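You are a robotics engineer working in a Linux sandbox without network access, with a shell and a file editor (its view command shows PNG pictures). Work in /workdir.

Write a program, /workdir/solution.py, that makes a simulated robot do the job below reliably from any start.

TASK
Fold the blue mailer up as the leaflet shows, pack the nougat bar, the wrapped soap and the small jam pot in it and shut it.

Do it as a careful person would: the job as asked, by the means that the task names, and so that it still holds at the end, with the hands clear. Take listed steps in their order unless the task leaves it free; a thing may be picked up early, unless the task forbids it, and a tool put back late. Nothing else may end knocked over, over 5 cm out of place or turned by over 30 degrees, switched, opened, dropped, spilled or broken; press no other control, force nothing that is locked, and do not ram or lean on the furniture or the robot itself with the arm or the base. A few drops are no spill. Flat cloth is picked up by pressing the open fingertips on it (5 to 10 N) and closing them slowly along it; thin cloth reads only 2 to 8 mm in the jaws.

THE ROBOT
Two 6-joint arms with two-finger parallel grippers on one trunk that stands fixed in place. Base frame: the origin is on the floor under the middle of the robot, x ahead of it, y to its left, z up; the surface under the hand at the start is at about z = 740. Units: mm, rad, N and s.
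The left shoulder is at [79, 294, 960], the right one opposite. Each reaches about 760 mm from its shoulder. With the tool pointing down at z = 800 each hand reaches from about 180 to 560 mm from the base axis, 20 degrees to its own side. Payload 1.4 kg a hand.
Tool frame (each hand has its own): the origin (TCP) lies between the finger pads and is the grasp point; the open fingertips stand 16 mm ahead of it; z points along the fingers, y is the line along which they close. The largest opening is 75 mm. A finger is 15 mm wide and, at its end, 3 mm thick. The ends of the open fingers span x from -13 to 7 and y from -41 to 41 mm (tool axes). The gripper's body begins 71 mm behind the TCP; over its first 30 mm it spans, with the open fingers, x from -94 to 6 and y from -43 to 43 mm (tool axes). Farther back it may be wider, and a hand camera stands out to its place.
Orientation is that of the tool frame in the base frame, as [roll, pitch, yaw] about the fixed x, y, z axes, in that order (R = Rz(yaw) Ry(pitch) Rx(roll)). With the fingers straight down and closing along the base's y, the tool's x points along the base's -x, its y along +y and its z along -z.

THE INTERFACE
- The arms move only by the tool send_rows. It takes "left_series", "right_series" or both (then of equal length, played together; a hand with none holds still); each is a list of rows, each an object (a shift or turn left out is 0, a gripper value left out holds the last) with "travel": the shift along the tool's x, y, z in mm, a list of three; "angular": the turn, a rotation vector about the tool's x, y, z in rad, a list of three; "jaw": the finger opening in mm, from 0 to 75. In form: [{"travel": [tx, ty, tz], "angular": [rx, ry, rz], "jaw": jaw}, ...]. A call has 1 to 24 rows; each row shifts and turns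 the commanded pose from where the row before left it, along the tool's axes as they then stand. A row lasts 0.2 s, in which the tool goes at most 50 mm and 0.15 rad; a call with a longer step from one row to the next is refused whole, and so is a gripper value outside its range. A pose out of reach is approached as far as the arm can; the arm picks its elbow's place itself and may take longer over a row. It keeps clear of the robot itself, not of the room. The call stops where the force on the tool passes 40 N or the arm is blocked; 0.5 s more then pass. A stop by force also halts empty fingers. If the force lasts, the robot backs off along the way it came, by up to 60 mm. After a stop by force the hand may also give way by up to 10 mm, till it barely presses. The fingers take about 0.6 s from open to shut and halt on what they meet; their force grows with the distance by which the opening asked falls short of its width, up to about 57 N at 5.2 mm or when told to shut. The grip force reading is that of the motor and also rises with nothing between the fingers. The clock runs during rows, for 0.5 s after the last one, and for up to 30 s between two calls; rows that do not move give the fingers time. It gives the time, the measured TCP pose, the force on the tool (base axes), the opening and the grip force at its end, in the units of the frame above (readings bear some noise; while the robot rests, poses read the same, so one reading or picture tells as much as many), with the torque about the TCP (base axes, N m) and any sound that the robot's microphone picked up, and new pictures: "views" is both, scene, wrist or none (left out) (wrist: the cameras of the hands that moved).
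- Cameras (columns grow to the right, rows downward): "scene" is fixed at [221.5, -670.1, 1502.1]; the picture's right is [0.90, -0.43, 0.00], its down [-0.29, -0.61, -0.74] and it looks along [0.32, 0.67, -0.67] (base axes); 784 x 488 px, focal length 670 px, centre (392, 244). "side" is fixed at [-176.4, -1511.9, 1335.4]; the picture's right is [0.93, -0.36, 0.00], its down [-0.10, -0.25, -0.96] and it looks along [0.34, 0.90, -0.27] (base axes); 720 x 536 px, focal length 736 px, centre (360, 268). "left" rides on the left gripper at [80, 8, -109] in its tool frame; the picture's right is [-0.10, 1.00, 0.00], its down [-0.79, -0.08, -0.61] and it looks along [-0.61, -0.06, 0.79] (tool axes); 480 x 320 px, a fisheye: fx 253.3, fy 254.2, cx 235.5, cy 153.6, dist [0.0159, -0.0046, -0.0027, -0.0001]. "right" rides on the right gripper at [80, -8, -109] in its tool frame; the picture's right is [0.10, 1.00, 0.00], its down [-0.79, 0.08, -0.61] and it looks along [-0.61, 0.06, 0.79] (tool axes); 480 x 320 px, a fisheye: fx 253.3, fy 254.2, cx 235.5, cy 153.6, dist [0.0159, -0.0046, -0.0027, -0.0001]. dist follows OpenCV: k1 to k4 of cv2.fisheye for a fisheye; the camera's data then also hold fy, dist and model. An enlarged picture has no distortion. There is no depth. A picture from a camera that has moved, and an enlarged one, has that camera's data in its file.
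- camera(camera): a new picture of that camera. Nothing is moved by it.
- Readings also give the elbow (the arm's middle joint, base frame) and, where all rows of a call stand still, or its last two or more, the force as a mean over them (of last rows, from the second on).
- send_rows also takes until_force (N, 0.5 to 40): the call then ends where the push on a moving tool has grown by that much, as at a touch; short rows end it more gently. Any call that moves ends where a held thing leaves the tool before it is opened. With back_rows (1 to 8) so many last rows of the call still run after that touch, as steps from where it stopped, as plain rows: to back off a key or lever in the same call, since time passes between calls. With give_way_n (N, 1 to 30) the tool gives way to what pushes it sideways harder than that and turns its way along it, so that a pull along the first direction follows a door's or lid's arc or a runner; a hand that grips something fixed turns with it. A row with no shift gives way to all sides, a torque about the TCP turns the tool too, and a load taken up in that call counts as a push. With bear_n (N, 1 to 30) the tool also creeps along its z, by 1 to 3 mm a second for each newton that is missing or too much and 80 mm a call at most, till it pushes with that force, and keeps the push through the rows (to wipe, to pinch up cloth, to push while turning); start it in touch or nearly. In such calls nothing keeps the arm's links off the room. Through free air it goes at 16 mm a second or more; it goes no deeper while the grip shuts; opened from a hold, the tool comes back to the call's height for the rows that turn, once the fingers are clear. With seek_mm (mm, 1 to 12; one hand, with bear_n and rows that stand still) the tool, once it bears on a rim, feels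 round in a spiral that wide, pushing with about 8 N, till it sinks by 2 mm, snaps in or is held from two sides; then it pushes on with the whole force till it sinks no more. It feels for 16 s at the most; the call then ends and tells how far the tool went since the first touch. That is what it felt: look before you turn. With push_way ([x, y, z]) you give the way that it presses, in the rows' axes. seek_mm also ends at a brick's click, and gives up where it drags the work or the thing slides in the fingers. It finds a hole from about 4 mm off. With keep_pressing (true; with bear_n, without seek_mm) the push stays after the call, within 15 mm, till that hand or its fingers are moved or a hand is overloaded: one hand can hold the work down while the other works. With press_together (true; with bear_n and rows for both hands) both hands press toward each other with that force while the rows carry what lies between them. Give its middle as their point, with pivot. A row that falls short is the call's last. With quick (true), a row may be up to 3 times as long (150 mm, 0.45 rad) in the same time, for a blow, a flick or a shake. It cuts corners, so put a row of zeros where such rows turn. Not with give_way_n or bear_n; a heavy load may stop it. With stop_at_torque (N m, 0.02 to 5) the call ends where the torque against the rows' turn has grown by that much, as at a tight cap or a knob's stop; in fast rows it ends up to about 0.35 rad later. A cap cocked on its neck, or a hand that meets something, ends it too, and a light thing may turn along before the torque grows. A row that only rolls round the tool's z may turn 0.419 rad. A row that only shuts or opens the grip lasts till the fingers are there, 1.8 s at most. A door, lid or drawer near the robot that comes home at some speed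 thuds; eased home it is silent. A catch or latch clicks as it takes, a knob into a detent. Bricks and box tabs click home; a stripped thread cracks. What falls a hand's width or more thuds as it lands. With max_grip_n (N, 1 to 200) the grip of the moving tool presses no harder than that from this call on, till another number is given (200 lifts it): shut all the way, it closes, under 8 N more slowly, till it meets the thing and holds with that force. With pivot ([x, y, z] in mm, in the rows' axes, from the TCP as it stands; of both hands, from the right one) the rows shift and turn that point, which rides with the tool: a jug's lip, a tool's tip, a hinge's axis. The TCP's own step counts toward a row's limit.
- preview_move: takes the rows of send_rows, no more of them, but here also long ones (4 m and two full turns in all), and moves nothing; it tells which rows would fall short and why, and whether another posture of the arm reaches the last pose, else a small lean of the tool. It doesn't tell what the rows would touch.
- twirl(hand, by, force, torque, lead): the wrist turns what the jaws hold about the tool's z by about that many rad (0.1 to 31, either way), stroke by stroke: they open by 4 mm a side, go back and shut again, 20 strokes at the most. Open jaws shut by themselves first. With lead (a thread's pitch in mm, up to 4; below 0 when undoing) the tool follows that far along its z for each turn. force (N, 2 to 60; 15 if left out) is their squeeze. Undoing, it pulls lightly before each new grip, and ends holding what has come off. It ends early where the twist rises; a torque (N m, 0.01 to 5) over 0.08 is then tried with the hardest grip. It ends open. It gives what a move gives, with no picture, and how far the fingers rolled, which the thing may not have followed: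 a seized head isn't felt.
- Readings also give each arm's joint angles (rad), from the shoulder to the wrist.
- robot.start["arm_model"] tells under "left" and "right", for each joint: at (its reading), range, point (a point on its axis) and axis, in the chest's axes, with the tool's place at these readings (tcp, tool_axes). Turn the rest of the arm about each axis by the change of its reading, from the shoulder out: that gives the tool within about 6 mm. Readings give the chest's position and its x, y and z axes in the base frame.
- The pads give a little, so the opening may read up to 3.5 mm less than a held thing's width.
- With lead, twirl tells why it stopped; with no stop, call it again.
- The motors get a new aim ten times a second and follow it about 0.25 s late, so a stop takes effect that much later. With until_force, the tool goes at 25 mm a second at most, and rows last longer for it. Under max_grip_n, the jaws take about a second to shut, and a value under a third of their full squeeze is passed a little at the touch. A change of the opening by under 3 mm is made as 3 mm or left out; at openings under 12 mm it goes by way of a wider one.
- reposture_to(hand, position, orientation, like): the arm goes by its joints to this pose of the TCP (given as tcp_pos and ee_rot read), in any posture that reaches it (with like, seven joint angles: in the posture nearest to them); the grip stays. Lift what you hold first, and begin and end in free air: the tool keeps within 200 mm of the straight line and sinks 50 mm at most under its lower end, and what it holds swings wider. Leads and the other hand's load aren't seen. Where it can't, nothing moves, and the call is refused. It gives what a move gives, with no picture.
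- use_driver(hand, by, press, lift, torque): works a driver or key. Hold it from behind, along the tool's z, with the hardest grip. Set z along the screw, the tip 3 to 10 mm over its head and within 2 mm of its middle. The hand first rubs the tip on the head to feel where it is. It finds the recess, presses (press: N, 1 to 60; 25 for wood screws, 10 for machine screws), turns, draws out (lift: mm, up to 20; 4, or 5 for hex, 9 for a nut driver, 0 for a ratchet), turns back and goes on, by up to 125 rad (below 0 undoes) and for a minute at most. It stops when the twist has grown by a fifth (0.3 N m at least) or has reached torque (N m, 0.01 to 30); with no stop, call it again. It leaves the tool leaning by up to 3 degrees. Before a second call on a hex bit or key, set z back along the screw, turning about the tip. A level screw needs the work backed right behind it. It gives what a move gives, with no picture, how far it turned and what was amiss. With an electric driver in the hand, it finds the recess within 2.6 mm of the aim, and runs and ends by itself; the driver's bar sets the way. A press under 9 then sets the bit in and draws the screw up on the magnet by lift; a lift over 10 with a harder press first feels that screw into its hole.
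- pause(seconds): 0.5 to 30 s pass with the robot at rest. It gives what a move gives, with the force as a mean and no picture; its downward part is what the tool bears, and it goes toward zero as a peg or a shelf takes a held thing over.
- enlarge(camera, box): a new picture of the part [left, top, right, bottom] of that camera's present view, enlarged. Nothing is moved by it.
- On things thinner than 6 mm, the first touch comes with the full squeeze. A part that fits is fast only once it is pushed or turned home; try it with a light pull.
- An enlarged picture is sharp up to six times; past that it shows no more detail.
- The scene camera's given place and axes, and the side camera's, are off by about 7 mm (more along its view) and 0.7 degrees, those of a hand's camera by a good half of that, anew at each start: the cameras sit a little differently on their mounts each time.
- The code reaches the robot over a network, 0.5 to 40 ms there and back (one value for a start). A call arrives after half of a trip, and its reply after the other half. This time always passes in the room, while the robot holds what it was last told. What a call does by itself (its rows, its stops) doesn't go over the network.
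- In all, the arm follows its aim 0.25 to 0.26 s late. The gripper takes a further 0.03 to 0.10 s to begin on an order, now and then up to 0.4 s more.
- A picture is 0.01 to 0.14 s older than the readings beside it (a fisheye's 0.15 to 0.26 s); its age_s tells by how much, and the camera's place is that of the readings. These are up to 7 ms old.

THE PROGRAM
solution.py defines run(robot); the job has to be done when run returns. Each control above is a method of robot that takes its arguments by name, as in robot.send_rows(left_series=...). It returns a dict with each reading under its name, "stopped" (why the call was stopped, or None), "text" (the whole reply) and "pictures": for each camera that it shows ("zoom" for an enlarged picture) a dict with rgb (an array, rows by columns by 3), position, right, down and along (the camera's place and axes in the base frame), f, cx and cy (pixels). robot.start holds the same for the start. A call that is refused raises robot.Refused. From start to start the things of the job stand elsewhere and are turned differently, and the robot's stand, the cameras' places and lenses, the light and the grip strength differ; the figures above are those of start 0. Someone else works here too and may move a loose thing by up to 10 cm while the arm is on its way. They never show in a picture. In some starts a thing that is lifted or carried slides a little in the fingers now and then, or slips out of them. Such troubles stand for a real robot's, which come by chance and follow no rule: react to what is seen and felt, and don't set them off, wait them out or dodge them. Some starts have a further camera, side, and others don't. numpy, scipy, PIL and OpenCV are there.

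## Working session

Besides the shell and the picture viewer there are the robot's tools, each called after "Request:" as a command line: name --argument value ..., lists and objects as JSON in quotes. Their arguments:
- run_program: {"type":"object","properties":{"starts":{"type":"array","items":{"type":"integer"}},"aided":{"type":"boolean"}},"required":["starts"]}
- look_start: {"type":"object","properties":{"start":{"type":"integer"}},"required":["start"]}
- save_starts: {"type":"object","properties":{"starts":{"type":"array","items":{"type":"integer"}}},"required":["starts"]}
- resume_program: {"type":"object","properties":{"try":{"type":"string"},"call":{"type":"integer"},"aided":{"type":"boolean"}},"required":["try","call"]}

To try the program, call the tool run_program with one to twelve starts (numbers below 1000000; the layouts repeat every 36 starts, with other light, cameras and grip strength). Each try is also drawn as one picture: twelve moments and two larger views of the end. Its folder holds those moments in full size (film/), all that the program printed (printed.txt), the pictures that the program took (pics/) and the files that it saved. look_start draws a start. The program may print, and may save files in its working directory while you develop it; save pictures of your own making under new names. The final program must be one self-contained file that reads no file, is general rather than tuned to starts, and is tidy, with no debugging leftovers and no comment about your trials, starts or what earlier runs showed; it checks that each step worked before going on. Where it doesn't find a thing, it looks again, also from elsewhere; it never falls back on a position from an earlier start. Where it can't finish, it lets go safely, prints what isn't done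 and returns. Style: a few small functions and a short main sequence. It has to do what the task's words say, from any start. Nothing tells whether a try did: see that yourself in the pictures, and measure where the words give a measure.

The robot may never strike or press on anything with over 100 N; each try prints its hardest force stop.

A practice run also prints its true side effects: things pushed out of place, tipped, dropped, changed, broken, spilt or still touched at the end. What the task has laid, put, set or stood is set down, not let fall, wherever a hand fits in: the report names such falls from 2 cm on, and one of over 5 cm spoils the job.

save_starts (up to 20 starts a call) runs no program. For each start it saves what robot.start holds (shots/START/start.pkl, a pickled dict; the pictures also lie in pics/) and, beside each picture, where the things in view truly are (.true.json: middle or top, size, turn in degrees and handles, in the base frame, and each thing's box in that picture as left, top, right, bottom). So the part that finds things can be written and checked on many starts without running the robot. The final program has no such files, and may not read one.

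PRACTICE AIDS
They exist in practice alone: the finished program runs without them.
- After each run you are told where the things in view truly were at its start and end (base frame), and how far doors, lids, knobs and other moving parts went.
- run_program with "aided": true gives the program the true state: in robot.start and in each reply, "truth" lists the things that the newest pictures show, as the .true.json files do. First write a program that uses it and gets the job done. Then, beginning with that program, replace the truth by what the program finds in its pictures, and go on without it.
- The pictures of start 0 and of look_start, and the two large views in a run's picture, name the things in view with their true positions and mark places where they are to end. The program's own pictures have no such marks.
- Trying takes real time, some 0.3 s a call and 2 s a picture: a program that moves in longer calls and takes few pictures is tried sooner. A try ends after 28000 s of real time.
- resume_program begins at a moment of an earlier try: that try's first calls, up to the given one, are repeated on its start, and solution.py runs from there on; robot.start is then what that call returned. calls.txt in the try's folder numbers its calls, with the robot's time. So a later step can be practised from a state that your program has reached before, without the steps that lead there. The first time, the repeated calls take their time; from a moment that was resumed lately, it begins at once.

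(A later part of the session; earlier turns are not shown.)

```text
truly, parts that move: blue mailer front wall turns from 90 (shut) to 0 (open) degrees: 0 at the start, 0 to 137.8 on the way, 89.3 at the end; blue mailer left front ear turns from 90 (shut) to 0 (open) degrees: -0 at the start, -2.3 to 164.2 on the way, 89.5 at the end; blue mailer right front ear turns from 90 (shut) to 0 (open) degrees: -0 at the start, -2.4 to 172 on the way, 89.5 at the end; blue mailer left outer wall turns from 90 (shut) to 0 (open) degrees: -0 at the start, -4.5 to 90.5 on the way, 89.6 at the end; blue mailer back wall turns from 90 (shut) to 0 (open) degrees: -0 at the start, -1.6 to 137.1 on the way, 90.9 at the end; blue mailer right outer wall turns from 90 (shut) to 0 (open) degrees: -0 at the start, -1.3 to 90.4 on the way, 89.6 at the end; blue mailer left wall top turns from 90 (shut) to 0 (open) degrees: 0 at the start, -0.8 to 79.6 on the way, 78.9 at the end; blue mailer right wall top turns from 90 (shut) to 0 (open) degrees: 0 at the start, 0 to 98.1 on the way, 82 at the end
The mailer is folded, packed and shut.

start 398: the program ran to its end; ended at 519 s after 312 calls; force stops 0; side effects: none; picture: runs/117_start398/film.png
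truly, at the start (base frame, mm): blue mailer middle [333.0, -110.0, 741.0], turned -89.0 degrees; nougat bar middle [518.0, 203.0, 748.0], turned -71.0 degrees; blue mailer inside top [337.0, -110.0, 743.0], turned -89.0 degrees; wrapped soap middle [417.0, 172.0, 750.0], turned 162.0 degrees; small jam pot middle [238.0, 189.0, 755.0], turned 41.0 degrees; blue mailer left inner wall middle [330.0, 81.0, 741.0], turned to 0.0 degrees (shut 90.0, open 0.0); blue mailer left wall top middle [330.0, 48.0, 741.0], turned to 0.0 degrees (shut 90.0, open 0.0); blue mailer front wall middle [247.0, -112.0, 741.0], turned to 0.0 degrees (shut 90.0, open 0.0); blue mailer left front ear middle [245.0, 3.0, 741.0], turned to -0.0 degrees (shut 90.0, open 0.0); blue mailer left outer wall middle [331.0, 14.0, 741.0], turned to -0.0 degrees (shut 90.0, open 0.0); blue mailer left back ear middle [417.0, 6.0, 741.0], turned to 0.0 degrees (shut 90.0, open 0.0); blue mailer right front ear middle [250.0, -227.0, 741.0], turned to -0.0 degrees (shut 90.0, open 0.0); blue mailer back wall middle [420.0, -109.0, 741.0], turned to -0.0 degrees (shut 90.0, open 0.0); blue mailer right outer wall middle [336.0, -234.0, 741.0], turned to -0.0 degrees (shut 90.0, open 0.0); blue mailer left lid wing middle [504.0, -2.0, 741.0], turned to 0.0 degrees (shut 90.0, open 0.0); blue mailer right wall top middle [336.0, -268.0, 741.0], turned to 0.0 degrees (shut 90.0, open 0.0)
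truly, at the end (base frame, mm): blue mailer middle [384.0, -81.0, 741.0], turned -91.0 degrees; nougat bar middle [384.0, -81.0, 751.0], turned -2.0 degrees; blue mailer inside top [388.0, -81.0, 743.0], turned -91.0 degrees; wrapped soap middle [389.0, -37.0, 753.0], turned 176.0 degrees; small jam pot middle [377.0, -130.0, 758.0], turned 163.0 degrees; blue mailer right wall top middle [383.0, -171.0, 803.0], turned to 80.8 degrees (shut 90.0, open 0.0); blue mailer right front ear middle [351.0, -171.0, 771.0], turned to 89.5 degrees (shut 90.0, open 0.0); blue mailer right outer wall middle [383.0, -174.0, 772.0], turned to 89.6 degrees (shut 90.0, open 0.0); blue mailer right inner wall middle [383.0, -167.0, 774.0], turned to 98.4 degrees (shut 90.0, open 0.0); blue mailer right lid wing middle [383.0, -162.0, 778.0], turned to 92.4 degrees (shut 90.0, open 0.0); blue mailer right back ear middle [414.0, -171.0, 770.0], turned to 89.5 degrees (shut 90.0, open 0.0); blue mailer lid middle [384.0, -81.0, 800.0], turned to 91.2 degrees (shut 90.0, open 0.0); blue mailer front wall middle [327.0, -80.0, 772.0], turned to 89.2 degrees (shut 90.0, open 0.0); blue mailer tuck flap middle [330.0, -80.0, 771.0], turned to 88.4 degrees (shut 90.0, open 0.0); blue mailer back wall middle [440.0, -82.0, 772.0], turned to 91.2 degrees (shut 90.0, open 0.0); blue mailer left wall top middle [385.0, 9.0, 803.0], turned to 79.5 degrees (shut 90.0, open 0.0)
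truly, parts that move: blue mailer left inner wall turns from 90 (shut) to 0 (open) degrees: 0 at the start, -0.2 to 120.6 on the way, 99.7 at the end; blue mailer left wall top turns from 90 (shut) to 0 (open) degrees: 0 at the start, -0.6 to 80.3 on the way, 79.5 at the end; blue mailer front wall turns from 90 (shut) to 0 (open) degrees: 0 at the start, 0 to 138.9 on the way, 89.2 at the end; blue mailer left front ear turns from 90 (shut) to 0 (open) degrees: -0 at the start, -3.4 to 166.3 on the way, 89.5 at the end; blue mailer left outer wall turns from 90 (shut) to 0 (open) degrees: -0 at the start, -4.3 to 90.4 on the way, 89.6 at the end; blue mailer left back ear turns from 90 (shut) to 0 (open) degrees: 0 at the start, -0.5 to 172 on the way, 89.5 at the end; blue mailer right front ear turns from 90 (shut) to 0 (open) degrees: -0 at the start, -3.5 to 172 on the way, 89.5 at the end; blue mailer back wall turns from 90 (shut) to 0 (open) degrees: -0 at the start, -4 to 92.4 on the way, 91.2 at the end
The mailer is folded, packed and shut.

start 399: the program ran to its end; ended at 487 s after 317 calls; force stops 0; side effects: none; picture: runs/117_start399/film.png
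truly, at the start (base frame, mm): blue mailer middle [326.0, -225.0, 741.0], turned -81.0 degrees; nougat bar middle [386.0, 136.0, 748.0], turned 98.0 degrees; blue mailer inside top [330.0, -224.0, 743.0], turned -81.0 degrees; wrapped soap middle [327.0, 90.0, 750.0], turned 95.0 degrees; small jam pot middle [241.0, 167.0, 755.0], turned -102.0 degrees; blue mailer left inner wall middle [297.0, -36.0, 741.0], turned to 0.0 degrees (shut 90.0, open 0.0); blue mailer left wall top middle [302.0, -69.0, 741.0], turned to 0.0 degrees (shut 90.0, open 0.0); blue mailer back wall middle [412.0, -211.0, 741.0], turned to -0.0 degrees (shut 90.0, open 0.0); blue mailer front wall middle [241.0, -238.0, 741.0], turned to 0.0 degrees (shut 90.0, open 0.0); blue mailer left outer wall middle [307.0, -102.0, 741.0], turned to -0.0 degrees (shut 90.0, open 0.0); blue mailer right outer wall middle [345.0, -347.0, 741.0], turned to -0.0 degrees (shut 90.0, open 0.0); blue mailer left back ear middle [393.0, -98.0, 741.0], turned to 0.0 degrees (shut 90.0, open 0.0); blue mailer left front ear middle [224.0, -125.0, 741.0], turned to -0.0 degrees (shut 90.0, open 0.0); blue mailer right back ear middle [429.0, -325.0, 741.0], turned to 0.0 degrees (shut 90.0, open 0.0); blue mailer right front ear middle [259.0, -352.0, 741.0], turned to -0.0 degrees (shut 90.0, open 0.0); blue mailer right wall top middle [351.0, -381.0, 741.0], turned to 0.0 degrees (shut 90.0, open 0.0)
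truly, at the end (base frame, mm): blue mailer middle [400.0, -189.0, 741.0], turned -130.0 degrees; nougat bar middle [402.0, -190.0, 751.0], turned 139.0 degrees; blue mailer inside top [403.0, -192.0, 743.0], turned -130.0 degrees; wrapped soap middle [432.0, -160.0, 753.0], turned 139.0 degrees; small jam pot middle [221.0, 72.0, 755.0], turned -95.0 degrees; blue mailer right lid wing middle [377.0, -307.0, 858.0], turned to 0.2 degrees (shut 90.0, open 0.0); blue mailer right wall top middle [341.0, -258.0, 803.0], turned to 80.6 degrees (shut 90.0, open 0.0); blue mailer tuck flap middle [445.0, -228.0, 939.0], turned to 0.9 degrees (shut 90.0, open 0.0); blue mailer right back ear middle [366.0, -278.0, 771.0], turned to 89.5 degrees (shut 90.0, open 0.0); blue mailer right outer wall middle [339.0, -260.0, 772.0], turned to 89.6 degrees (shut 90.0, open 0.0); blue mailer right inner wall middle [344.0, -255.0, 774.0], turned to 98.7 degrees (shut 90.0, open 0.0); blue mailer right front ear middle [317.0, -237.0, 771.0], turned to 89.5 degrees (shut 90.0, open 0.0); blue mailer lid middle [444.0, -227.0, 857.0], turned to -0.0 degrees (shut 90.0, open 0.0); blue mailer back wall middle [443.0, -226.0, 772.0], turned to 89.0 degrees (shut 90.0, open 0.0); blue mailer front wall middle [356.0, -152.0, 772.0], turned to 89.1 degrees (shut 90.0, open 0.0); blue mailer left lid wing middle [512.0, -147.0, 858.0], turned to 0.0 degrees (shut 90.0, open 0.0)
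truly, parts that move: blue mailer left inner wall turns from 90 (shut) to 0 (open) degrees: 0 at the start, -1.8 to 123.9 on the way, 98.7 at the end; blue mailer left wall top turns from 90 (shut) to 0 (open) degrees: 0 at the start, -2.5 to 80.5 on the way, 80.5 at the end; blue mailer back wall turns from 90 (shut) to 0 (open) degrees: -0 at the start, -3.7 to 92.4 on the way, 89 at the end; blue mailer front wall turns from 90 (shut) to 0 (open) degrees: 0 at the start, 0 to 138.4 on the way, 89.1 at the end; blue mailer left outer wall turns from 90 (shut) to 0 (open) degrees: -0 at the start, -8.4 to 90.5 on the way, 89.6 at the end; blue mailer right outer wall turns from 90 (shut) to 0 (open) degrees: -0 at the start, -1.2 to 90.4 on the way, 89.6 at the end; blue mailer left back ear turns from 90 (shut) to 0 (open) degrees: 0 at the start, 0 to 172 on the way, 89.5 at the end; blue mailer left front ear turns from 90 (shut) to 0 (open) degrees: -0 at the start, -2.8 to 166.6 on the way, 89.5 at the end
Stopped: not packed: jam pot. Not done: packing the goods, shutting the lid

start 400: the program ran to its end; ended at 534 s after 326 calls; force stops 0; side effects: none; picture: runs/117_start400/film.png
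truly, at the start (base frame, mm): blue mailer middle [441.0, -288.0, 741.0], turned -115.0 degrees; nougat bar middle [515.0, 36.0, 748.0], turned 166.0 degrees; blue mailer inside top [445.0, -290.0, 743.0], turned -115.0 degrees; wrapped soap middle [416.0, -19.0, 750.0], turned 17.0 degrees; small jam pot middle [340.0, 20.0, 755.0], turned 104.0 degrees; blue mailer front wall middle [362.0, -251.0, 741.0], turned to 0.0 degrees (shut 90.0, open 0.0); blue mailer right front ear middle [315.0, -356.0, 741.0], turned to -0.0 degrees (shut 90.0, open 0.0); blue mailer left front ear middle [412.0, -148.0, 741.0], turned to -0.0 degrees (shut 90.0, open 0.0); blue mailer right outer wall middle [389.0, -400.0, 741.0], turned to -0.0 degrees (shut 90.0, open 0.0); blue mailer left outer wall middle [493.0, -175.0, 741.0], turned to -0.0 degrees (shut 90.0, open 0.0); blue mailer right wall top middle [374.0, -431.0, 741.0], turned to 0.0 degrees (shut 90.0, open 0.0); blue mailer left wall top middle [507.0, -145.0, 741.0], turned to 0.0 degrees (shut 90.0, open 0.0); blue mailer back wall middle [520.0, -325.0, 741.0], turned to -0.0 degrees (shut 90.0, open 0.0); blue mailer right inner wall middle [360.0, -461.0, 741.0], turned to 0.0 degrees (shut 90.0, open 0.0); blue mailer left inner wall middle [521.0, -115.0, 741.0], turned to 0.0 degrees (shut 90.0, open 0.0); blue mailer right back ear middle [470.0, -428.0, 741.0], turned to 0.0 degrees (shut 90.0, open 0.0)
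truly, at the end (base frame, mm): blue mailer middle [398.0, -88.0, 741.0], turned -90.0 degrees; nougat bar middle [399.0, -90.0, 751.0], turned -180.0 degrees; blue mailer inside top [402.0, -87.0, 743.0], turned -90.0 degrees; wrapped soap middle [404.0, -44.0, 753.0], turned 0.0 degrees; small jam pot middle [394.0, -138.0, 758.0], turned 149.0 degrees; blue mailer right wall top middle [399.0, -178.0, 803.0], turned to 81.7 degrees (shut 90.0, open 0.0); blue mailer right front ear middle [367.0, -178.0, 771.0], turned to 89.5 degrees (shut 90.0, open 0.0); blue mailer right outer wall middle [399.0, -181.0, 772.0], turned to 89.6 degrees (shut 90.0, open 0.0); blue mailer right inner wall middle [399.0, -174.0, 773.0], turned to 97.5 degrees (shut 90.0, open 0.0); blue mailer right lid wing middle [399.0, -169.0, 778.0], turned to 90.7 degrees (shut 90.0, open 0.0); blue mailer right back ear middle [430.0, -177.0, 770.0], turned to 89.5 degrees (shut 90.0, open 0.0); blue mailer lid middle [399.0, -88.0, 800.0], turned to 91.2 degrees (shut 90.0, open 0.0); blue mailer front wall middle [341.0, -88.0, 772.0], turned to 89.1 degrees (shut 90.0, open 0.0); blue mailer tuck flap middle [344.0, -88.0, 771.0], turned to 88.4 degrees (shut 90.0, open 0.0); blue mailer back wall middle [454.0, -87.0, 772.0], turned to 91.3 degrees (shut 90.0, open 0.0); blue mailer left wall top middle [398.0, 3.0, 803.0], turned to 80.3 degrees (shut 90.0, open 0.0)
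truly, parts that move: blue mailer front wall turns from 90 (shut) to 0 (open) degrees: 0 at the start, 0 to 137.6 on the way, 89.1 at the end; blue mailer right front ear turns from 90 (shut) to 0 (open) degrees: -0 at the start, -2.1 to 172 on the way, 89.5 at the end; blue mailer left front ear turns from 90 (shut) to 0 (open) degrees: -0 at the start, -2.1 to 167 on the way, 89.5 at the end; blue mailer right outer wall turns from 90 (shut) to 0 (open) degrees: -0 at the start, -1 to 90.4 on the way, 89.6 at the end; blue mailer left outer wall turns from 90 (shut) to 0 (open) degrees: -0 at the start, -4.1 to 90.4 on the way, 89.6 at the end; blue mailer right wall top turns from 90 (shut) to 0 (open) degrees: 0 at the start, 0 to 99.2 on the way, 81.7 at the end; blue mailer left wall top turns from 90 (shut) to 0 (open) degrees: 0 at the start, -0.8 to 80.3 on the way, 80.3 at the end; blue mailer back wall turns from 90 (shut) to 0 (open) degrees: -0 at the start, -3.1 to 92.1 on the way, 91.3 at the end
The mailer is folded, packed and shut.

start 401: the program ran to its end; ended at 584 s after 359 calls; force stops 0; side effects: none; picture: runs/117_start401/film.png
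truly, at the start (base frame, mm): blue mailer middle [448.0, -145.0, 741.0], turned -76.0 degrees; nougat bar middle [642.0, 175.0, 748.0], turned -28.0 degrees; blue mailer inside top [452.0, -144.0, 743.0], turned -76.0 degrees; wrapped soap middle [467.0, 172.0, 750.0], turned 91.0 degrees; small jam pot middle [606.0, 101.0, 755.0], turned 90.0 degrees; blue mailer left front ear middle [338.0, -54.0, 741.0], turned to -0.0 degrees (shut 90.0, open 0.0); blue mailer front wall middle [364.0, -166.0, 741.0], turned to 0.0 degrees (shut 90.0, open 0.0); blue mailer left outer wall middle [419.0, -25.0, 741.0], turned to -0.0 degrees (shut 90.0, open 0.0); blue mailer left wall top middle [411.0, 8.0, 741.0], turned to 0.0 degrees (shut 90.0, open 0.0); blue mailer left inner wall middle [403.0, 41.0, 741.0], turned to 0.0 degrees (shut 90.0, open 0.0); blue mailer right front ear middle [393.0, -277.0, 741.0], turned to -0.0 degrees (shut 90.0, open 0.0); blue mailer left back ear middle [504.0, -13.0, 741.0], turned to 0.0 degrees (shut 90.0, open 0.0); blue mailer back wall middle [533.0, -124.0, 741.0], turned to -0.0 degrees (shut 90.0, open 0.0); blue mailer right outer wall middle [478.0, -265.0, 741.0], turned to -0.0 degrees (shut 90.0, open 0.0); blue mailer right wall top middle [486.0, -298.0, 741.0], turned to 0.0 degrees (shut 90.0, open 0.0); blue mailer right back ear middle [559.0, -236.0, 741.0], turned to 0.0 degrees (shut 90.0, open 0.0)
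truly, at the end (base frame, mm): blue mailer middle [408.0, -81.0, 741.0], turned -90.0 degrees; nougat bar middle [412.0, -82.0, 751.0], turned -1.0 degrees; blue mailer inside top [412.0, -81.0, 743.0], turned -90.0 degrees; wrapped soap middle [413.0, -38.0, 753.0], turned 180.0 degrees; small jam pot middle [402.0, -127.0, 758.0], turned 109.0 degrees; blue mailer right wall top middle [408.0, -171.0, 803.0], turned to 81.6 degrees (shut 90.0, open 0.0); blue mailer right front ear middle [376.0, -171.0, 771.0], turned to 89.5 degrees (shut 90.0, open 0.0); blue mailer right outer wall middle [408.0, -175.0, 772.0], turned to 89.6 degrees (shut 90.0, open 0.0); blue mailer right inner wall middle [408.0, -168.0, 774.0], turned to 97.6 degrees (shut 90.0, open 0.0); blue mailer right lid wing middle [408.0, -162.0, 778.0], turned to 92.0 degrees (shut 90.0, open 0.0); blue mailer right back ear middle [438.0, -172.0, 770.0], turned to 89.5 degrees (shut 90.0, open 0.0); blue mailer lid middle [408.0, -81.0, 800.0], turned to 91.2 degrees (shut 90.0, open 0.0); blue mailer front wall middle [351.0, -81.0, 772.0], turned to 89.1 degrees (shut 90.0, open 0.0); blue mailer tuck flap middle [354.0, -81.0, 771.0], turned to 88.4 degrees (shut 90.0, open 0.0); blue mailer back wall middle [464.0, -82.0, 772.0], turned to 91.3 degrees (shut 90.0, open 0.0); blue mailer left wall top middle [409.0, 9.0, 803.0], turned to 79.6 degrees (shut 90.0, open 0.0)
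truly, parts that move: blue mailer left front ear turns from 90 (shut) to 0 (open) degrees: -0 at the start, -1.5 to 166 on the way, 89.5 at the end; blue mailer front wall turns from 90 (shut) to 0 (open) degrees: 0 at the start, 0 to 136.5 on the way, 89.1 at the end; blue mailer left outer wall turns from 90 (shut) to 0 (open) degrees: -0 at the start, -6.9 to 90.5 on the way, 89.6 at the end; blue mailer left wall top turns from 90 (shut) to 0 (open) degrees: 0 at the start, -1.5 to 79.8 on the way, 79.6 at the end; blue mailer left inner wall turns from 90 (shut) to 0 (open) degrees: 0 at the start, -1 to 122.6 on the way, 99.6 at the end; blue mailer right front ear turns from 90 (shut) to 0 (open) degrees: -0 at the start, -1.5 to 172 on the way, 89.5 at the end; blue mailer left back ear turns from 90 (shut) to 0 (open) degrees: 0 at the start, -0.2 to 172 on the way, 89.5 at the end; blue mailer back wall turns from 90 (shut) to 0 (open) degrees: -0 at the start, -0.6 to 135.8 on the way, 91.3 at the end
The mailer is folded, packed and shut.

start 402: the program ran to its end; ended at 570 s after 348 calls; force stops 1, the hardest at 40 N; side effects: none; picture: runs/117_start402/film.png
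truly, at the start (base frame, mm): blue mailer middle [442.0, -148.0, 741.0], turned -97.0 degrees; nougat bar middle [647.0, 109.0, 748.0], turned 25.0 degrees; blue mailer inside top [446.0, -148.0, 743.0], turned -97.0 degrees; wrapped soap middle [545.0, 145.0, 750.0], turned 156.0 degrees; small jam pot middle [462.0, 127.0, 755.0], turned -52.0 degrees; blue mailer front wall middle [356.0, -137.0, 741.0], turned to -0.0 degrees (shut 90.0, open 0.0); blue mailer left inner wall middle [466.0, 42.0, 741.0], turned to 0.0 degrees (shut 90.0, open 0.0); blue mailer left front ear middle [372.0, -23.0, 741.0], turned to -0.0 degrees (shut 90.0, open 0.0); blue mailer right front ear middle [343.0, -251.0, 741.0], turned to -0.0 degrees (shut 90.0, open 0.0); blue mailer left wall top middle [462.0, 9.0, 741.0], turned to -0.0 degrees (shut 90.0, open 0.0); blue mailer left outer wall middle [458.0, -25.0, 741.0], turned to -0.0 degrees (shut 90.0, open 0.0); blue mailer right outer wall middle [426.0, -271.0, 741.0], turned to -0.0 degrees (shut 90.0, open 0.0); blue mailer right wall top middle [422.0, -304.0, 741.0], turned to 0.0 degrees (shut 90.0, open 0.0); blue mailer back wall middle [529.0, -159.0, 741.0], turned to -0.0 degrees (shut 90.0, open 0.0); blue mailer right inner wall middle [418.0, -337.0, 741.0], turned to 0.0 degrees (shut 90.0, open 0.0); blue mailer left back ear middle [542.0, -44.0, 741.0], turned to 0.0 degrees (shut 90.0, open 0.0)
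truly, at the end (base frame, mm): blue mailer middle [396.0, -87.0, 741.0], turned -90.0 degrees; nougat bar middle [401.0, -85.0, 751.0], turned 0.0 degrees; blue mailer inside top [400.0, -87.0, 743.0], turned -90.0 degrees; wrapped soap middle [400.0, -42.0, 753.0], turned 179.0 degrees; small jam pot middle [392.0, -131.0, 758.0], turned -29.0 degrees; blue mailer right wall top middle [396.0, -178.0, 803.0], turned to 82.0 degrees (shut 90.0, open 0.0); blue mailer right front ear middle [364.0, -178.0, 771.0], turned to 89.5 degrees (shut 90.0, open 0.0); blue mailer right outer wall middle [396.0, -181.0, 772.0], turned to 89.6 degrees (shut 90.0, open 0.0); blue mailer right inner wall middle [396.0, -174.0, 773.0], turned to 97.3 degrees (shut 90.0, open 0.0); blue mailer right lid wing middle [397.0, -168.0, 778.0], turned to 93.4 degrees (shut 90.0, open 0.0); blue mailer right back ear middle [427.0, -177.0, 770.0], turned to 89.5 degrees (shut 90.0, open 0.0); blue mailer front wall middle [339.0, -88.0, 772.0], turned to 89.1 degrees (shut 90.0, open 0.0); blue mailer lid middle [396.0, -87.0, 800.0], turned to 91.2 degrees (shut 90.0, open 0.0); blue mailer tuck flap middle [342.0, -88.0, 771.0], turned to 88.4 degrees (shut 90.0, open 0.0); blue mailer back wall middle [452.0, -87.0, 772.0], turned to 91.3 degrees (shut 90.0, open 0.0); blue mailer left wall top middle [396.0, 3.0, 803.0], turned to 79.9 degrees (shut 90.0, open 0.0)
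truly, parts that move: blue mailer front wall turns from 90 (shut) to 0 (open) degrees: -0 at the start, -0 to 138.6 on the way, 89.1 at the end; blue mailer left inner wall turns from 90 (shut) to 0 (open) degrees: 0 at the start, -0.2 to 119.3 on the way, 99.3 at the end; blue mailer left front ear turns from 90 (shut) to 0 (open) degrees: -0 at the start, -3 to 168 on the way, 89.5 at the end; blue mailer right front ear turns from 90 (shut) to 0 (open) degrees: -0 at the start, -3.1 to 172 on the way, 89.5 at the end; blue mailer left wall top turns from 90 (shut) to 0 (open) degrees: -0 at the start, -0.6 to 80 on the way, 79.9 at the end; blue mailer left outer wall turns from 90 (shut) to 0 (open) degrees: -0 at the start, -4.5 to 90.4 on the way, 89.6 at the end; blue mailer right outer wall turns from 90 (shut) to 0 (open) degrees: -0 at the start, -1.4 to 90.4 on the way, 89.6 at the end; blue mailer right wall top turns from 90 (shut) to 0 (open) degrees: 0 at the start, 0 to 98.5 on the way, 82 at the end
The mailer is folded, packed and shut.

start 403: the program ran to its end; ended at 600 s after 387 calls; force stops 0; side effects: none; picture: runs/117_start403/film.png
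truly, at the start (base frame, mm): blue mailer middle [463.0, -234.0, 741.0], turned -98.0 degrees; nougat bar middle [375.0, 46.0, 748.0], turned 15.0 degrees; blue mailer inside top [467.0, -235.0, 743.0], turned -98.0 degrees; wrapped soap middle [508.0, 44.0, 750.0], turned -66.0 degrees; small jam pot middle [357.0, 123.0, 755.0], turned -169.0 degrees; blue mailer front wall middle [377.0, -222.0, 741.0], turned to 0.0 degrees (shut 90.0, open 0.0); blue mailer left front ear middle [394.0, -108.0, 741.0], turned to -0.0 degrees (shut 90.0, open 0.0); blue mailer right front ear middle [362.0, -336.0, 741.0], turned to -0.0 degrees (shut 90.0, open 0.0); blue mailer left outer wall middle [481.0, -112.0, 741.0], turned to -0.0 degrees (shut 90.0, open 0.0); blue mailer left wall top middle [485.0, -78.0, 741.0], turned to 0.0 degrees (shut 90.0, open 0.0); blue mailer right outer wall middle [445.0, -357.0, 741.0], turned to -0.0 degrees (shut 90.0, open 0.0); blue mailer left inner wall middle [490.0, -45.0, 741.0], turned to 0.0 degrees (shut 90.0, open 0.0); blue mailer right wall top middle [440.0, -391.0, 741.0], turned to 0.0 degrees (shut 90.0, open 0.0); blue mailer back wall middle [549.0, -247.0, 741.0], turned to -0.0 degrees (shut 90.0, open 0.0); blue mailer left back ear middle [564.0, -133.0, 741.0], turned to 0.0 degrees (shut 90.0, open 0.0); blue mailer right inner wall middle [435.0, -423.0, 741.0], turned to 0.0 degrees (shut 90.0, open 0.0)
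truly, at the end (base frame, mm): blue mailer middle [402.0, -79.0, 741.0], turned -88.0 degrees; nougat bar middle [395.0, -78.0, 751.0], turned 2.0 degrees; blue mailer inside top [406.0, -78.0, 743.0], turned -88.0 degrees; wrapped soap middle [405.0, -34.0, 753.0], turned 3.0 degrees; small jam pot middle [396.0, -124.0, 758.0], turned -142.0 degrees; blue mailer right wall top middle [405.0, -169.0, 803.0], turned to 80.8 degrees (shut 90.0, open 0.0); blue mailer right front ear middle [374.0, -170.0, 771.0], turned to 89.5 degrees (shut 90.0, open 0.0); blue mailer right outer wall middle [406.0, -172.0, 772.0], turned to 89.6 degrees (shut 90.0, open 0.0); blue mailer right inner wall middle [405.0, -165.0, 774.0], turned to 98.4 degrees (shut 90.0, open 0.0); blue mailer right lid wing middle [406.0, -159.0, 778.0], turned to 92.5 degrees (shut 90.0, open 0.0); blue mailer right back ear middle [436.0, -167.0, 770.0], turned to 89.5 degrees (shut 90.0, open 0.0); blue mailer front wall middle [345.0, -81.0, 772.0], turned to 89.1 degrees (shut 90.0, open 0.0); blue mailer tuck flap middle [348.0, -81.0, 771.0], turned to 88.4 degrees (shut 90.0, open 0.0); blue mailer lid middle [402.0, -79.0, 800.0], turned to 91.2 degrees (shut 90.0, open 0.0); blue mailer back wall middle [458.0, -76.0, 772.0], turned to 91.2 degrees (shut 90.0, open 0.0); blue mailer left wall top middle [399.0, 12.0, 803.0], turned to 79.5 degrees (shut 90.0, open 0.0)
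truly, parts that move: blue mailer front wall turns from 90 (shut) to 0 (open) degrees: 0 at the start, 0 to 138.7 on the way, 89.1 at the end; blue mailer left front ear turns from 90 (shut) to 0 (open) degrees: -0 at the start, -3.5 to 165.7 on the way, 89.5 at the end; blue mailer right front ear turns from 90 (shut) to 0 (open) degrees: -0 at the start, -3.5 to 172 on the way, 89.5 at the end; blue mailer left outer wall turns from 90 (shut) to 0 (open) degrees: -0 at the start, -3.2 to 90.5 on the way, 89.6 at the end; blue mailer left wall top turns from 90 (shut) to 0 (open) degrees: 0 at the start, -0.2 to 80.1 on the way, 79.5 at the end; blue mailer right outer wall turns from 90 (shut) to 0 (open) degrees: -0 at the start, -1.2 to 90.4 on the way, 89.6 at the end; blue mailer left inner wall turns from 90 (shut) to 0 (open) degrees: 0 at the start, 0 to 122.1 on the way, 99.7 at the end; blue mailer right wall top turns from 90 (shut) to 0 (open) degrees: 0 at the start, 0 to 99.2 on the way, 80.8 at the end
The mailer is folded, packed and shut.

start 404: the program ran to its end; ended at 590 s after 358 calls; force stops 0; side effects: none; picture: runs/117_start404/film.png
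truly, at the start (base frame, mm): blue mailer middle [456.0, -181.0, 741.0], turned -95.0 degrees; nougat bar middle [486.0, 140.0, 748.0], turned 116.0 degrees; blue mailer inside top [460.0, -181.0, 743.0], turned -95.0 degrees; wrapped soap middle [684.0, 50.0, 750.0], turned 136.0 degrees; small jam pot middle [680.0, 146.0, 755.0], turned -144.0 degrees; blue mailer front wall middle [369.0, -173.0, 741.0], turned to 0.0 degrees (shut 90.0, open 0.0); blue mailer right front ear middle [359.0, -287.0, 741.0], turned to -0.0 degrees (shut 90.0, open 0.0); blue mailer right outer wall middle [444.0, -304.0, 741.0], turned to -0.0 degrees (shut 90.0, open 0.0); blue mailer right wall top middle [441.0, -338.0, 741.0], turned to 0.0 degrees (shut 90.0, open 0.0); blue mailer right inner wall middle [437.0, -371.0, 741.0], turned to 0.0 degrees (shut 90.0, open 0.0); blue mailer left front ear middle [381.0, -58.0, 741.0], turned to -0.0 degrees (shut 90.0, open 0.0); blue mailer back wall middle [542.0, -189.0, 741.0], turned to -0.0 degrees (shut 90.0, open 0.0); blue mailer right back ear middle [530.0, -303.0, 741.0], turned to 0.0 degrees (shut 90.0, open 0.0); blue mailer left outer wall middle [468.0, -57.0, 741.0], turned to -0.0 degrees (shut 90.0, open 0.0); blue mailer left inner wall middle [474.0, 9.0, 741.0], turned to 0.0 degrees (shut 90.0, open 0.0); blue mailer left wall top middle [471.0, -24.0, 741.0], turned to 0.0 degrees (shut 90.0, open 0.0)
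truly, at the end (base frame, mm): blue mailer middle [400.0, -80.0, 741.0], turned -90.0 degrees; nougat bar middle [404.0, -79.0, 751.0], turned 180.0 degrees; blue mailer inside top [404.0, -79.0, 743.0], turned -90.0 degrees; wrapped soap middle [404.0, -38.0, 753.0], turned -179.0 degrees; small jam pot middle [405.0, -122.0, 758.0], turned -130.0 degrees; blue mailer right wall top middle [401.0, -170.0, 803.0], turned to 80.9 degrees (shut 90.0, open 0.0); blue mailer right front ear middle [369.0, -170.0, 771.0], turned to 89.5 degrees (shut 90.0, open 0.0); blue mailer right outer wall middle [401.0, -173.0, 772.0], turned to 89.6 degrees (shut 90.0, open 0.0); blue mailer right inner wall middle [401.0, -166.0, 774.0], turned to 98.4 degrees (shut 90.0, open 0.0); blue mailer right lid wing middle [401.0, -161.0, 778.0], turned to 91.5 degrees (shut 90.0, open 0.0); blue mailer right back ear middle [431.0, -169.0, 770.0], turned to 89.5 degrees (shut 90.0, open 0.0); blue mailer lid middle [400.0, -80.0, 800.0], turned to 91.2 degrees (shut 90.0, open 0.0); blue mailer front wall middle [343.0, -80.0, 772.0], turned to 89.1 degrees (shut 90.0, open 0.0); blue mailer tuck flap middle [346.0, -80.0, 771.0], turned to 88.4 degrees (shut 90.0, open 0.0); blue mailer back wall middle [456.0, -79.0, 772.0], turned to 91.2 degrees (shut 90.0, open 0.0); blue mailer left wall top middle [399.0, 11.0, 803.0], turned to 81.6 degrees (shut 90.0, open 0.0)
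truly, parts that move: blue mailer front wall turns from 90 (shut) to 0 (open) degrees: 0 at the start, 0 to 137.5 on the way, 89.1 at the end; blue mailer right front ear turns from 90 (shut) to 0 (open) degrees: -0 at the start, -2.1 to 172 on the way, 89.5 at the end; blue mailer right outer wall turns from 90 (shut) to 0 (open) degrees: -0 at the start, -1.3 to 90.4 on the way, 89.6 at the end; blue mailer right wall top turns from 90 (shut) to 0 (open) degrees: 0 at the start, 0 to 97.2 on the way, 80.9 at the end; blue mailer right inner wall turns from 90 (shut) to 0 (open) degrees: 0 at the start, 0 to 107.7 on the way, 98.4 at the end; blue mailer left front ear turns from 90 (shut) to 0 (open) degrees: -0 at the start, -2.1 to 165.4 on the way, 89.5 at the end; blue mailer back wall turns from 90 (shut) to 0 (open) degrees: -0 at the start, -1.3 to 92.4 on the way, 91.2 at the end; blue mailer right back ear turns from 90 (shut) to 0 (open) degrees: 0 at the start, -1.3 to 172 on the way, 89.5 at the end
The mailer is folded, packed and shut.

start 405: the program ran to its end; ended at 578 s after 348 calls; force stops 0; side effects: none; picture: runs/117_start405/film.png
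truly, at the start (base frame, mm): blue mailer middle [318.0, -105.0, 741.0], turned -128.0 degrees; nougat bar middle [407.0, 189.0, 748.0], turned -56.0 degrees; blue mailer inside top [321.0, -107.0, 743.0], turned -128.0 degrees; wrapped soap middle [219.0, 210.0, 750.0], turned 26.0 degrees; small jam pot middle [326.0, 184.0, 755.0], turned -81.0 degrees; blue mailer back wall middle [387.0, -158.0, 741.0], turned to -0.0 degrees (shut 90.0, open 0.0); blue mailer front wall middle [249.0, -52.0, 741.0], turned to 0.0 degrees (shut 90.0, open 0.0); blue mailer right outer wall middle [242.0, -203.0, 741.0], turned to -0.0 degrees (shut 90.0, open 0.0); blue mailer right back ear middle [315.0, -248.0, 741.0], turned to 0.0 degrees (shut 90.0, open 0.0); blue mailer right front ear middle [180.0, -144.0, 741.0], turned to -0.0 degrees (shut 90.0, open 0.0); blue mailer left outer wall middle [393.0, -6.0, 741.0], turned to -0.0 degrees (shut 90.0, open 0.0); blue mailer right wall top middle [221.0, -230.0, 741.0], turned to 0.0 degrees (shut 90.0, open 0.0); blue mailer left back ear middle [455.0, -66.0, 741.0], turned to 0.0 degrees (shut 90.0, open 0.0); blue mailer left front ear middle [320.0, 39.0, 741.0], turned to -0.0 degrees (shut 90.0, open 0.0); blue mailer lid middle [454.0, -210.0, 741.0], turned to -0.0 degrees (shut 90.0, open 0.0); blue mailer left wall top middle [414.0, 21.0, 741.0], turned to 0.0 degrees (shut 90.0, open 0.0)
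truly, at the end (base frame, mm): blue mailer middle [399.0, -84.0, 741.0], turned -90.0 degrees; nougat bar middle [401.0, -84.0, 751.0], turned 0.0 degrees; blue mailer inside top [403.0, -84.0, 743.0], turned -90.0 degrees; wrapped soap middle [404.0, -42.0, 753.0], turned -1.0 degrees; small jam pot middle [393.0, -131.0, 758.0], turned -30.0 degrees; blue mailer right wall top middle [399.0, -174.0, 803.0], turned to 80.6 degrees (shut 90.0, open 0.0); blue mailer right front ear middle [367.0, -174.0, 771.0], turned to 89.5 degrees (shut 90.0, open 0.0); blue mailer right outer wall middle [399.0, -177.0, 772.0], turned to 89.6 degrees (shut 90.0, open 0.0); blue mailer right inner wall middle [399.0, -170.0, 774.0], turned to 98.7 degrees (shut 90.0, open 0.0); blue mailer right lid wing middle [400.0, -164.0, 778.0], turned to 93.5 degrees (shut 90.0, open 0.0); blue mailer right back ear middle [430.0, -174.0, 770.0], turned to 89.5 degrees (shut 90.0, open 0.0); blue mailer lid middle [399.0, -84.0, 800.0], turned to 91.2 degrees (shut 90.0, open 0.0); blue mailer front wall middle [342.0, -83.0, 772.0], turned to 89.1 degrees (shut 90.0, open 0.0); blue mailer tuck flap middle [345.0, -83.0, 771.0], turned to 88.4 degrees (shut 90.0, open 0.0); blue mailer back wall middle [455.0, -84.0, 772.0], turned to 91.2 degrees (shut 90.0, open 0.0); blue mailer left wall top middle [399.0, 7.0, 803.0], turned to 80.5 degrees (shut 90.0, open 0.0)
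truly, parts that move: blue mailer back wall turns from 90 (shut) to 0 (open) degrees: -0 at the start, -1 to 92.4 on the way, 91.2 at the end; blue mailer front wall turns from 90 (shut) to 0 (open) degrees: 0 at the start, 0 to 137.8 on the way, 89.1 at the end; blue mailer right outer wall turns from 90 (shut) to 0 (open) degrees: -0 at the start, -1.1 to 90.4 on the way, 89.6 at the end; blue mailer right back ear turns from 90 (shut) to 0 (open) degrees: 0 at the start, -1.3 to 172 on the way, 89.5 at the end; blue mailer right front ear turns from 90 (shut) to 0 (open) degrees: -0 at the start, -2.3 to 172 on the way, 89.5 at the end; blue mailer left outer wall turns from 90 (shut) to 0 (open) degrees: -0 at the start, -3.8 to 90.5 on the way, 89.6 at the end; blue mailer right wall top turns from 90 (shut) to 0 (open) degrees: 0 at the start, 0 to 97.2 on the way, 80.6 at the end; blue mailer left back ear turns from 90 (shut) to 0 (open) degrees: 0 at the start, -0.9 to 171.9 on the way, 89.5 at the end
The mailer is folded, packed and shut.

start 426: the program ran to its end; ended at 545 s after 336 calls; force stops 0; side effects: none; picture: runs/117_start426/film.png
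truly, at the start (base frame, mm): blue mailer middle [416.0, -180.0, 741.0], turned -72.0 degrees; nougat bar middle [581.0, 104.0, 748.0], turned -57.0 degrees; blue mailer inside top [420.0, -179.0, 743.0], turned -72.0 degrees; wrapped soap middle [493.0, 86.0, 750.0], turned -165.0 degrees; small jam pot middle [389.0, 103.0, 755.0], turned 106.0 degrees; blue mailer front wall middle [334.0, -206.0, 741.0], turned to 0.0 degrees (shut 90.0, open 0.0); blue mailer left front ear middle [300.0, -97.0, 741.0], turned to -0.0 degrees (shut 90.0, open 0.0); blue mailer left outer wall middle [379.0, -62.0, 741.0], turned to -0.0 degrees (shut 90.0, open 0.0); blue mailer left wall top middle [369.0, -30.0, 741.0], turned to 0.0 degrees (shut 90.0, open 0.0); blue mailer back wall middle [500.0, -154.0, 741.0], turned to -0.0 degrees (shut 90.0, open 0.0); blue mailer right front ear middle [370.0, -316.0, 741.0], turned to -0.0 degrees (shut 90.0, open 0.0); blue mailer right outer wall middle [454.0, -298.0, 741.0], turned to -0.0 degrees (shut 90.0, open 0.0); blue mailer left back ear middle [463.0, -45.0, 741.0], turned to 0.0 degrees (shut 90.0, open 0.0); blue mailer left inner wall middle [358.0, 2.0, 741.0], turned to 0.0 degrees (shut 90.0, open 0.0); blue mailer right wall top middle [464.0, -330.0, 741.0], turned to 0.0 degrees (shut 90.0, open 0.0); blue mailer right back ear middle [533.0, -264.0, 741.0], turned to 0.0 degrees (shut 90.0, open 0.0)
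truly, at the end (base frame, mm): blue mailer middle [389.0, -83.0, 741.0], turned -91.0 degrees; nougat bar middle [394.0, -83.0, 751.0], turned -1.0 degrees; blue mailer inside top [393.0, -83.0, 743.0], turned -91.0 degrees; wrapped soap middle [394.0, -38.0, 753.0], turned 175.0 degrees; small jam pot middle [384.0, -131.0, 758.0], turned 142.0 degrees; blue mailer right wall top middle [388.0, -173.0, 803.0], turned to 80.9 degrees (shut 90.0, open 0.0); blue mailer right front ear middle [356.0, -173.0, 771.0], turned to 89.5 degrees (shut 90.0, open 0.0); blue mailer right outer wall middle [388.0, -177.0, 772.0], turned to 89.6 degrees (shut 90.0, open 0.0); blue mailer right inner wall middle [388.0, -169.0, 774.0], turned to 98.3 degrees (shut 90.0, open 0.0); blue mailer right lid wing middle [388.0, -164.0, 778.0], turned to 92.0 degrees (shut 90.0, open 0.0); blue mailer right back ear middle [419.0, -174.0, 770.0], turned to 89.5 degrees (shut 90.0, open 0.0); blue mailer lid middle [389.0, -83.0, 800.0], turned to 91.2 degrees (shut 90.0, open 0.0); blue mailer front wall middle [332.0, -82.0, 772.0], turned to 89.1 degrees (shut 90.0, open 0.0); blue mailer tuck flap middle [335.0, -82.0, 771.0], turned to 88.4 degrees (shut 90.0, open 0.0); blue mailer back wall middle [445.0, -84.0, 772.0], turned to 91.3 degrees (shut 90.0, open 0.0); blue mailer left wall top middle [390.0, 7.0, 803.0], turned to 80.4 degrees (shut 90.0, open 0.0)
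truly, parts that move: blue mailer front wall turns from 90 (shut) to 0 (open) degrees: 0 at the start, 0 to 138.3 on the way, 89.1 at the end; blue mailer left front ear turns from 90 (shut) to 0 (open) degrees: -0 at the start, -2.9 to 165.7 on the way, 89.5 at the end; blue mailer left outer wall turns from 90 (shut) to 0 (open) degrees: -0 at the start, -3.1 to 90.4 on the way, 89.6 at the end; blue mailer left wall top turns from 90 (shut) to 0 (open) degrees: 0 at the start, -0.2 to 80.5 on the way, 80.4 at the end; blue mailer back wall turns from 90 (shut) to 0 (open) degrees: -0 at the start, -2.3 to 92.4 on the way, 91.3 at the end; blue mailer right front ear turns from 90 (shut) to 0 (open) degrees: -0 at the start, -3 to 172 on the way, 89.5 at the end; blue mailer right outer wall turns from 90 (shut) to 0 (open) degrees: -0 at the start, -1.2 to 90.4 on the way, 89.6 at the end; blue mailer left back ear turns from 90 (shut) to 0 (open) degrees: 0 at the start, -1.5 to 172 on the way, 89.5 at the end
The mailer is folded, packed and shut.
```

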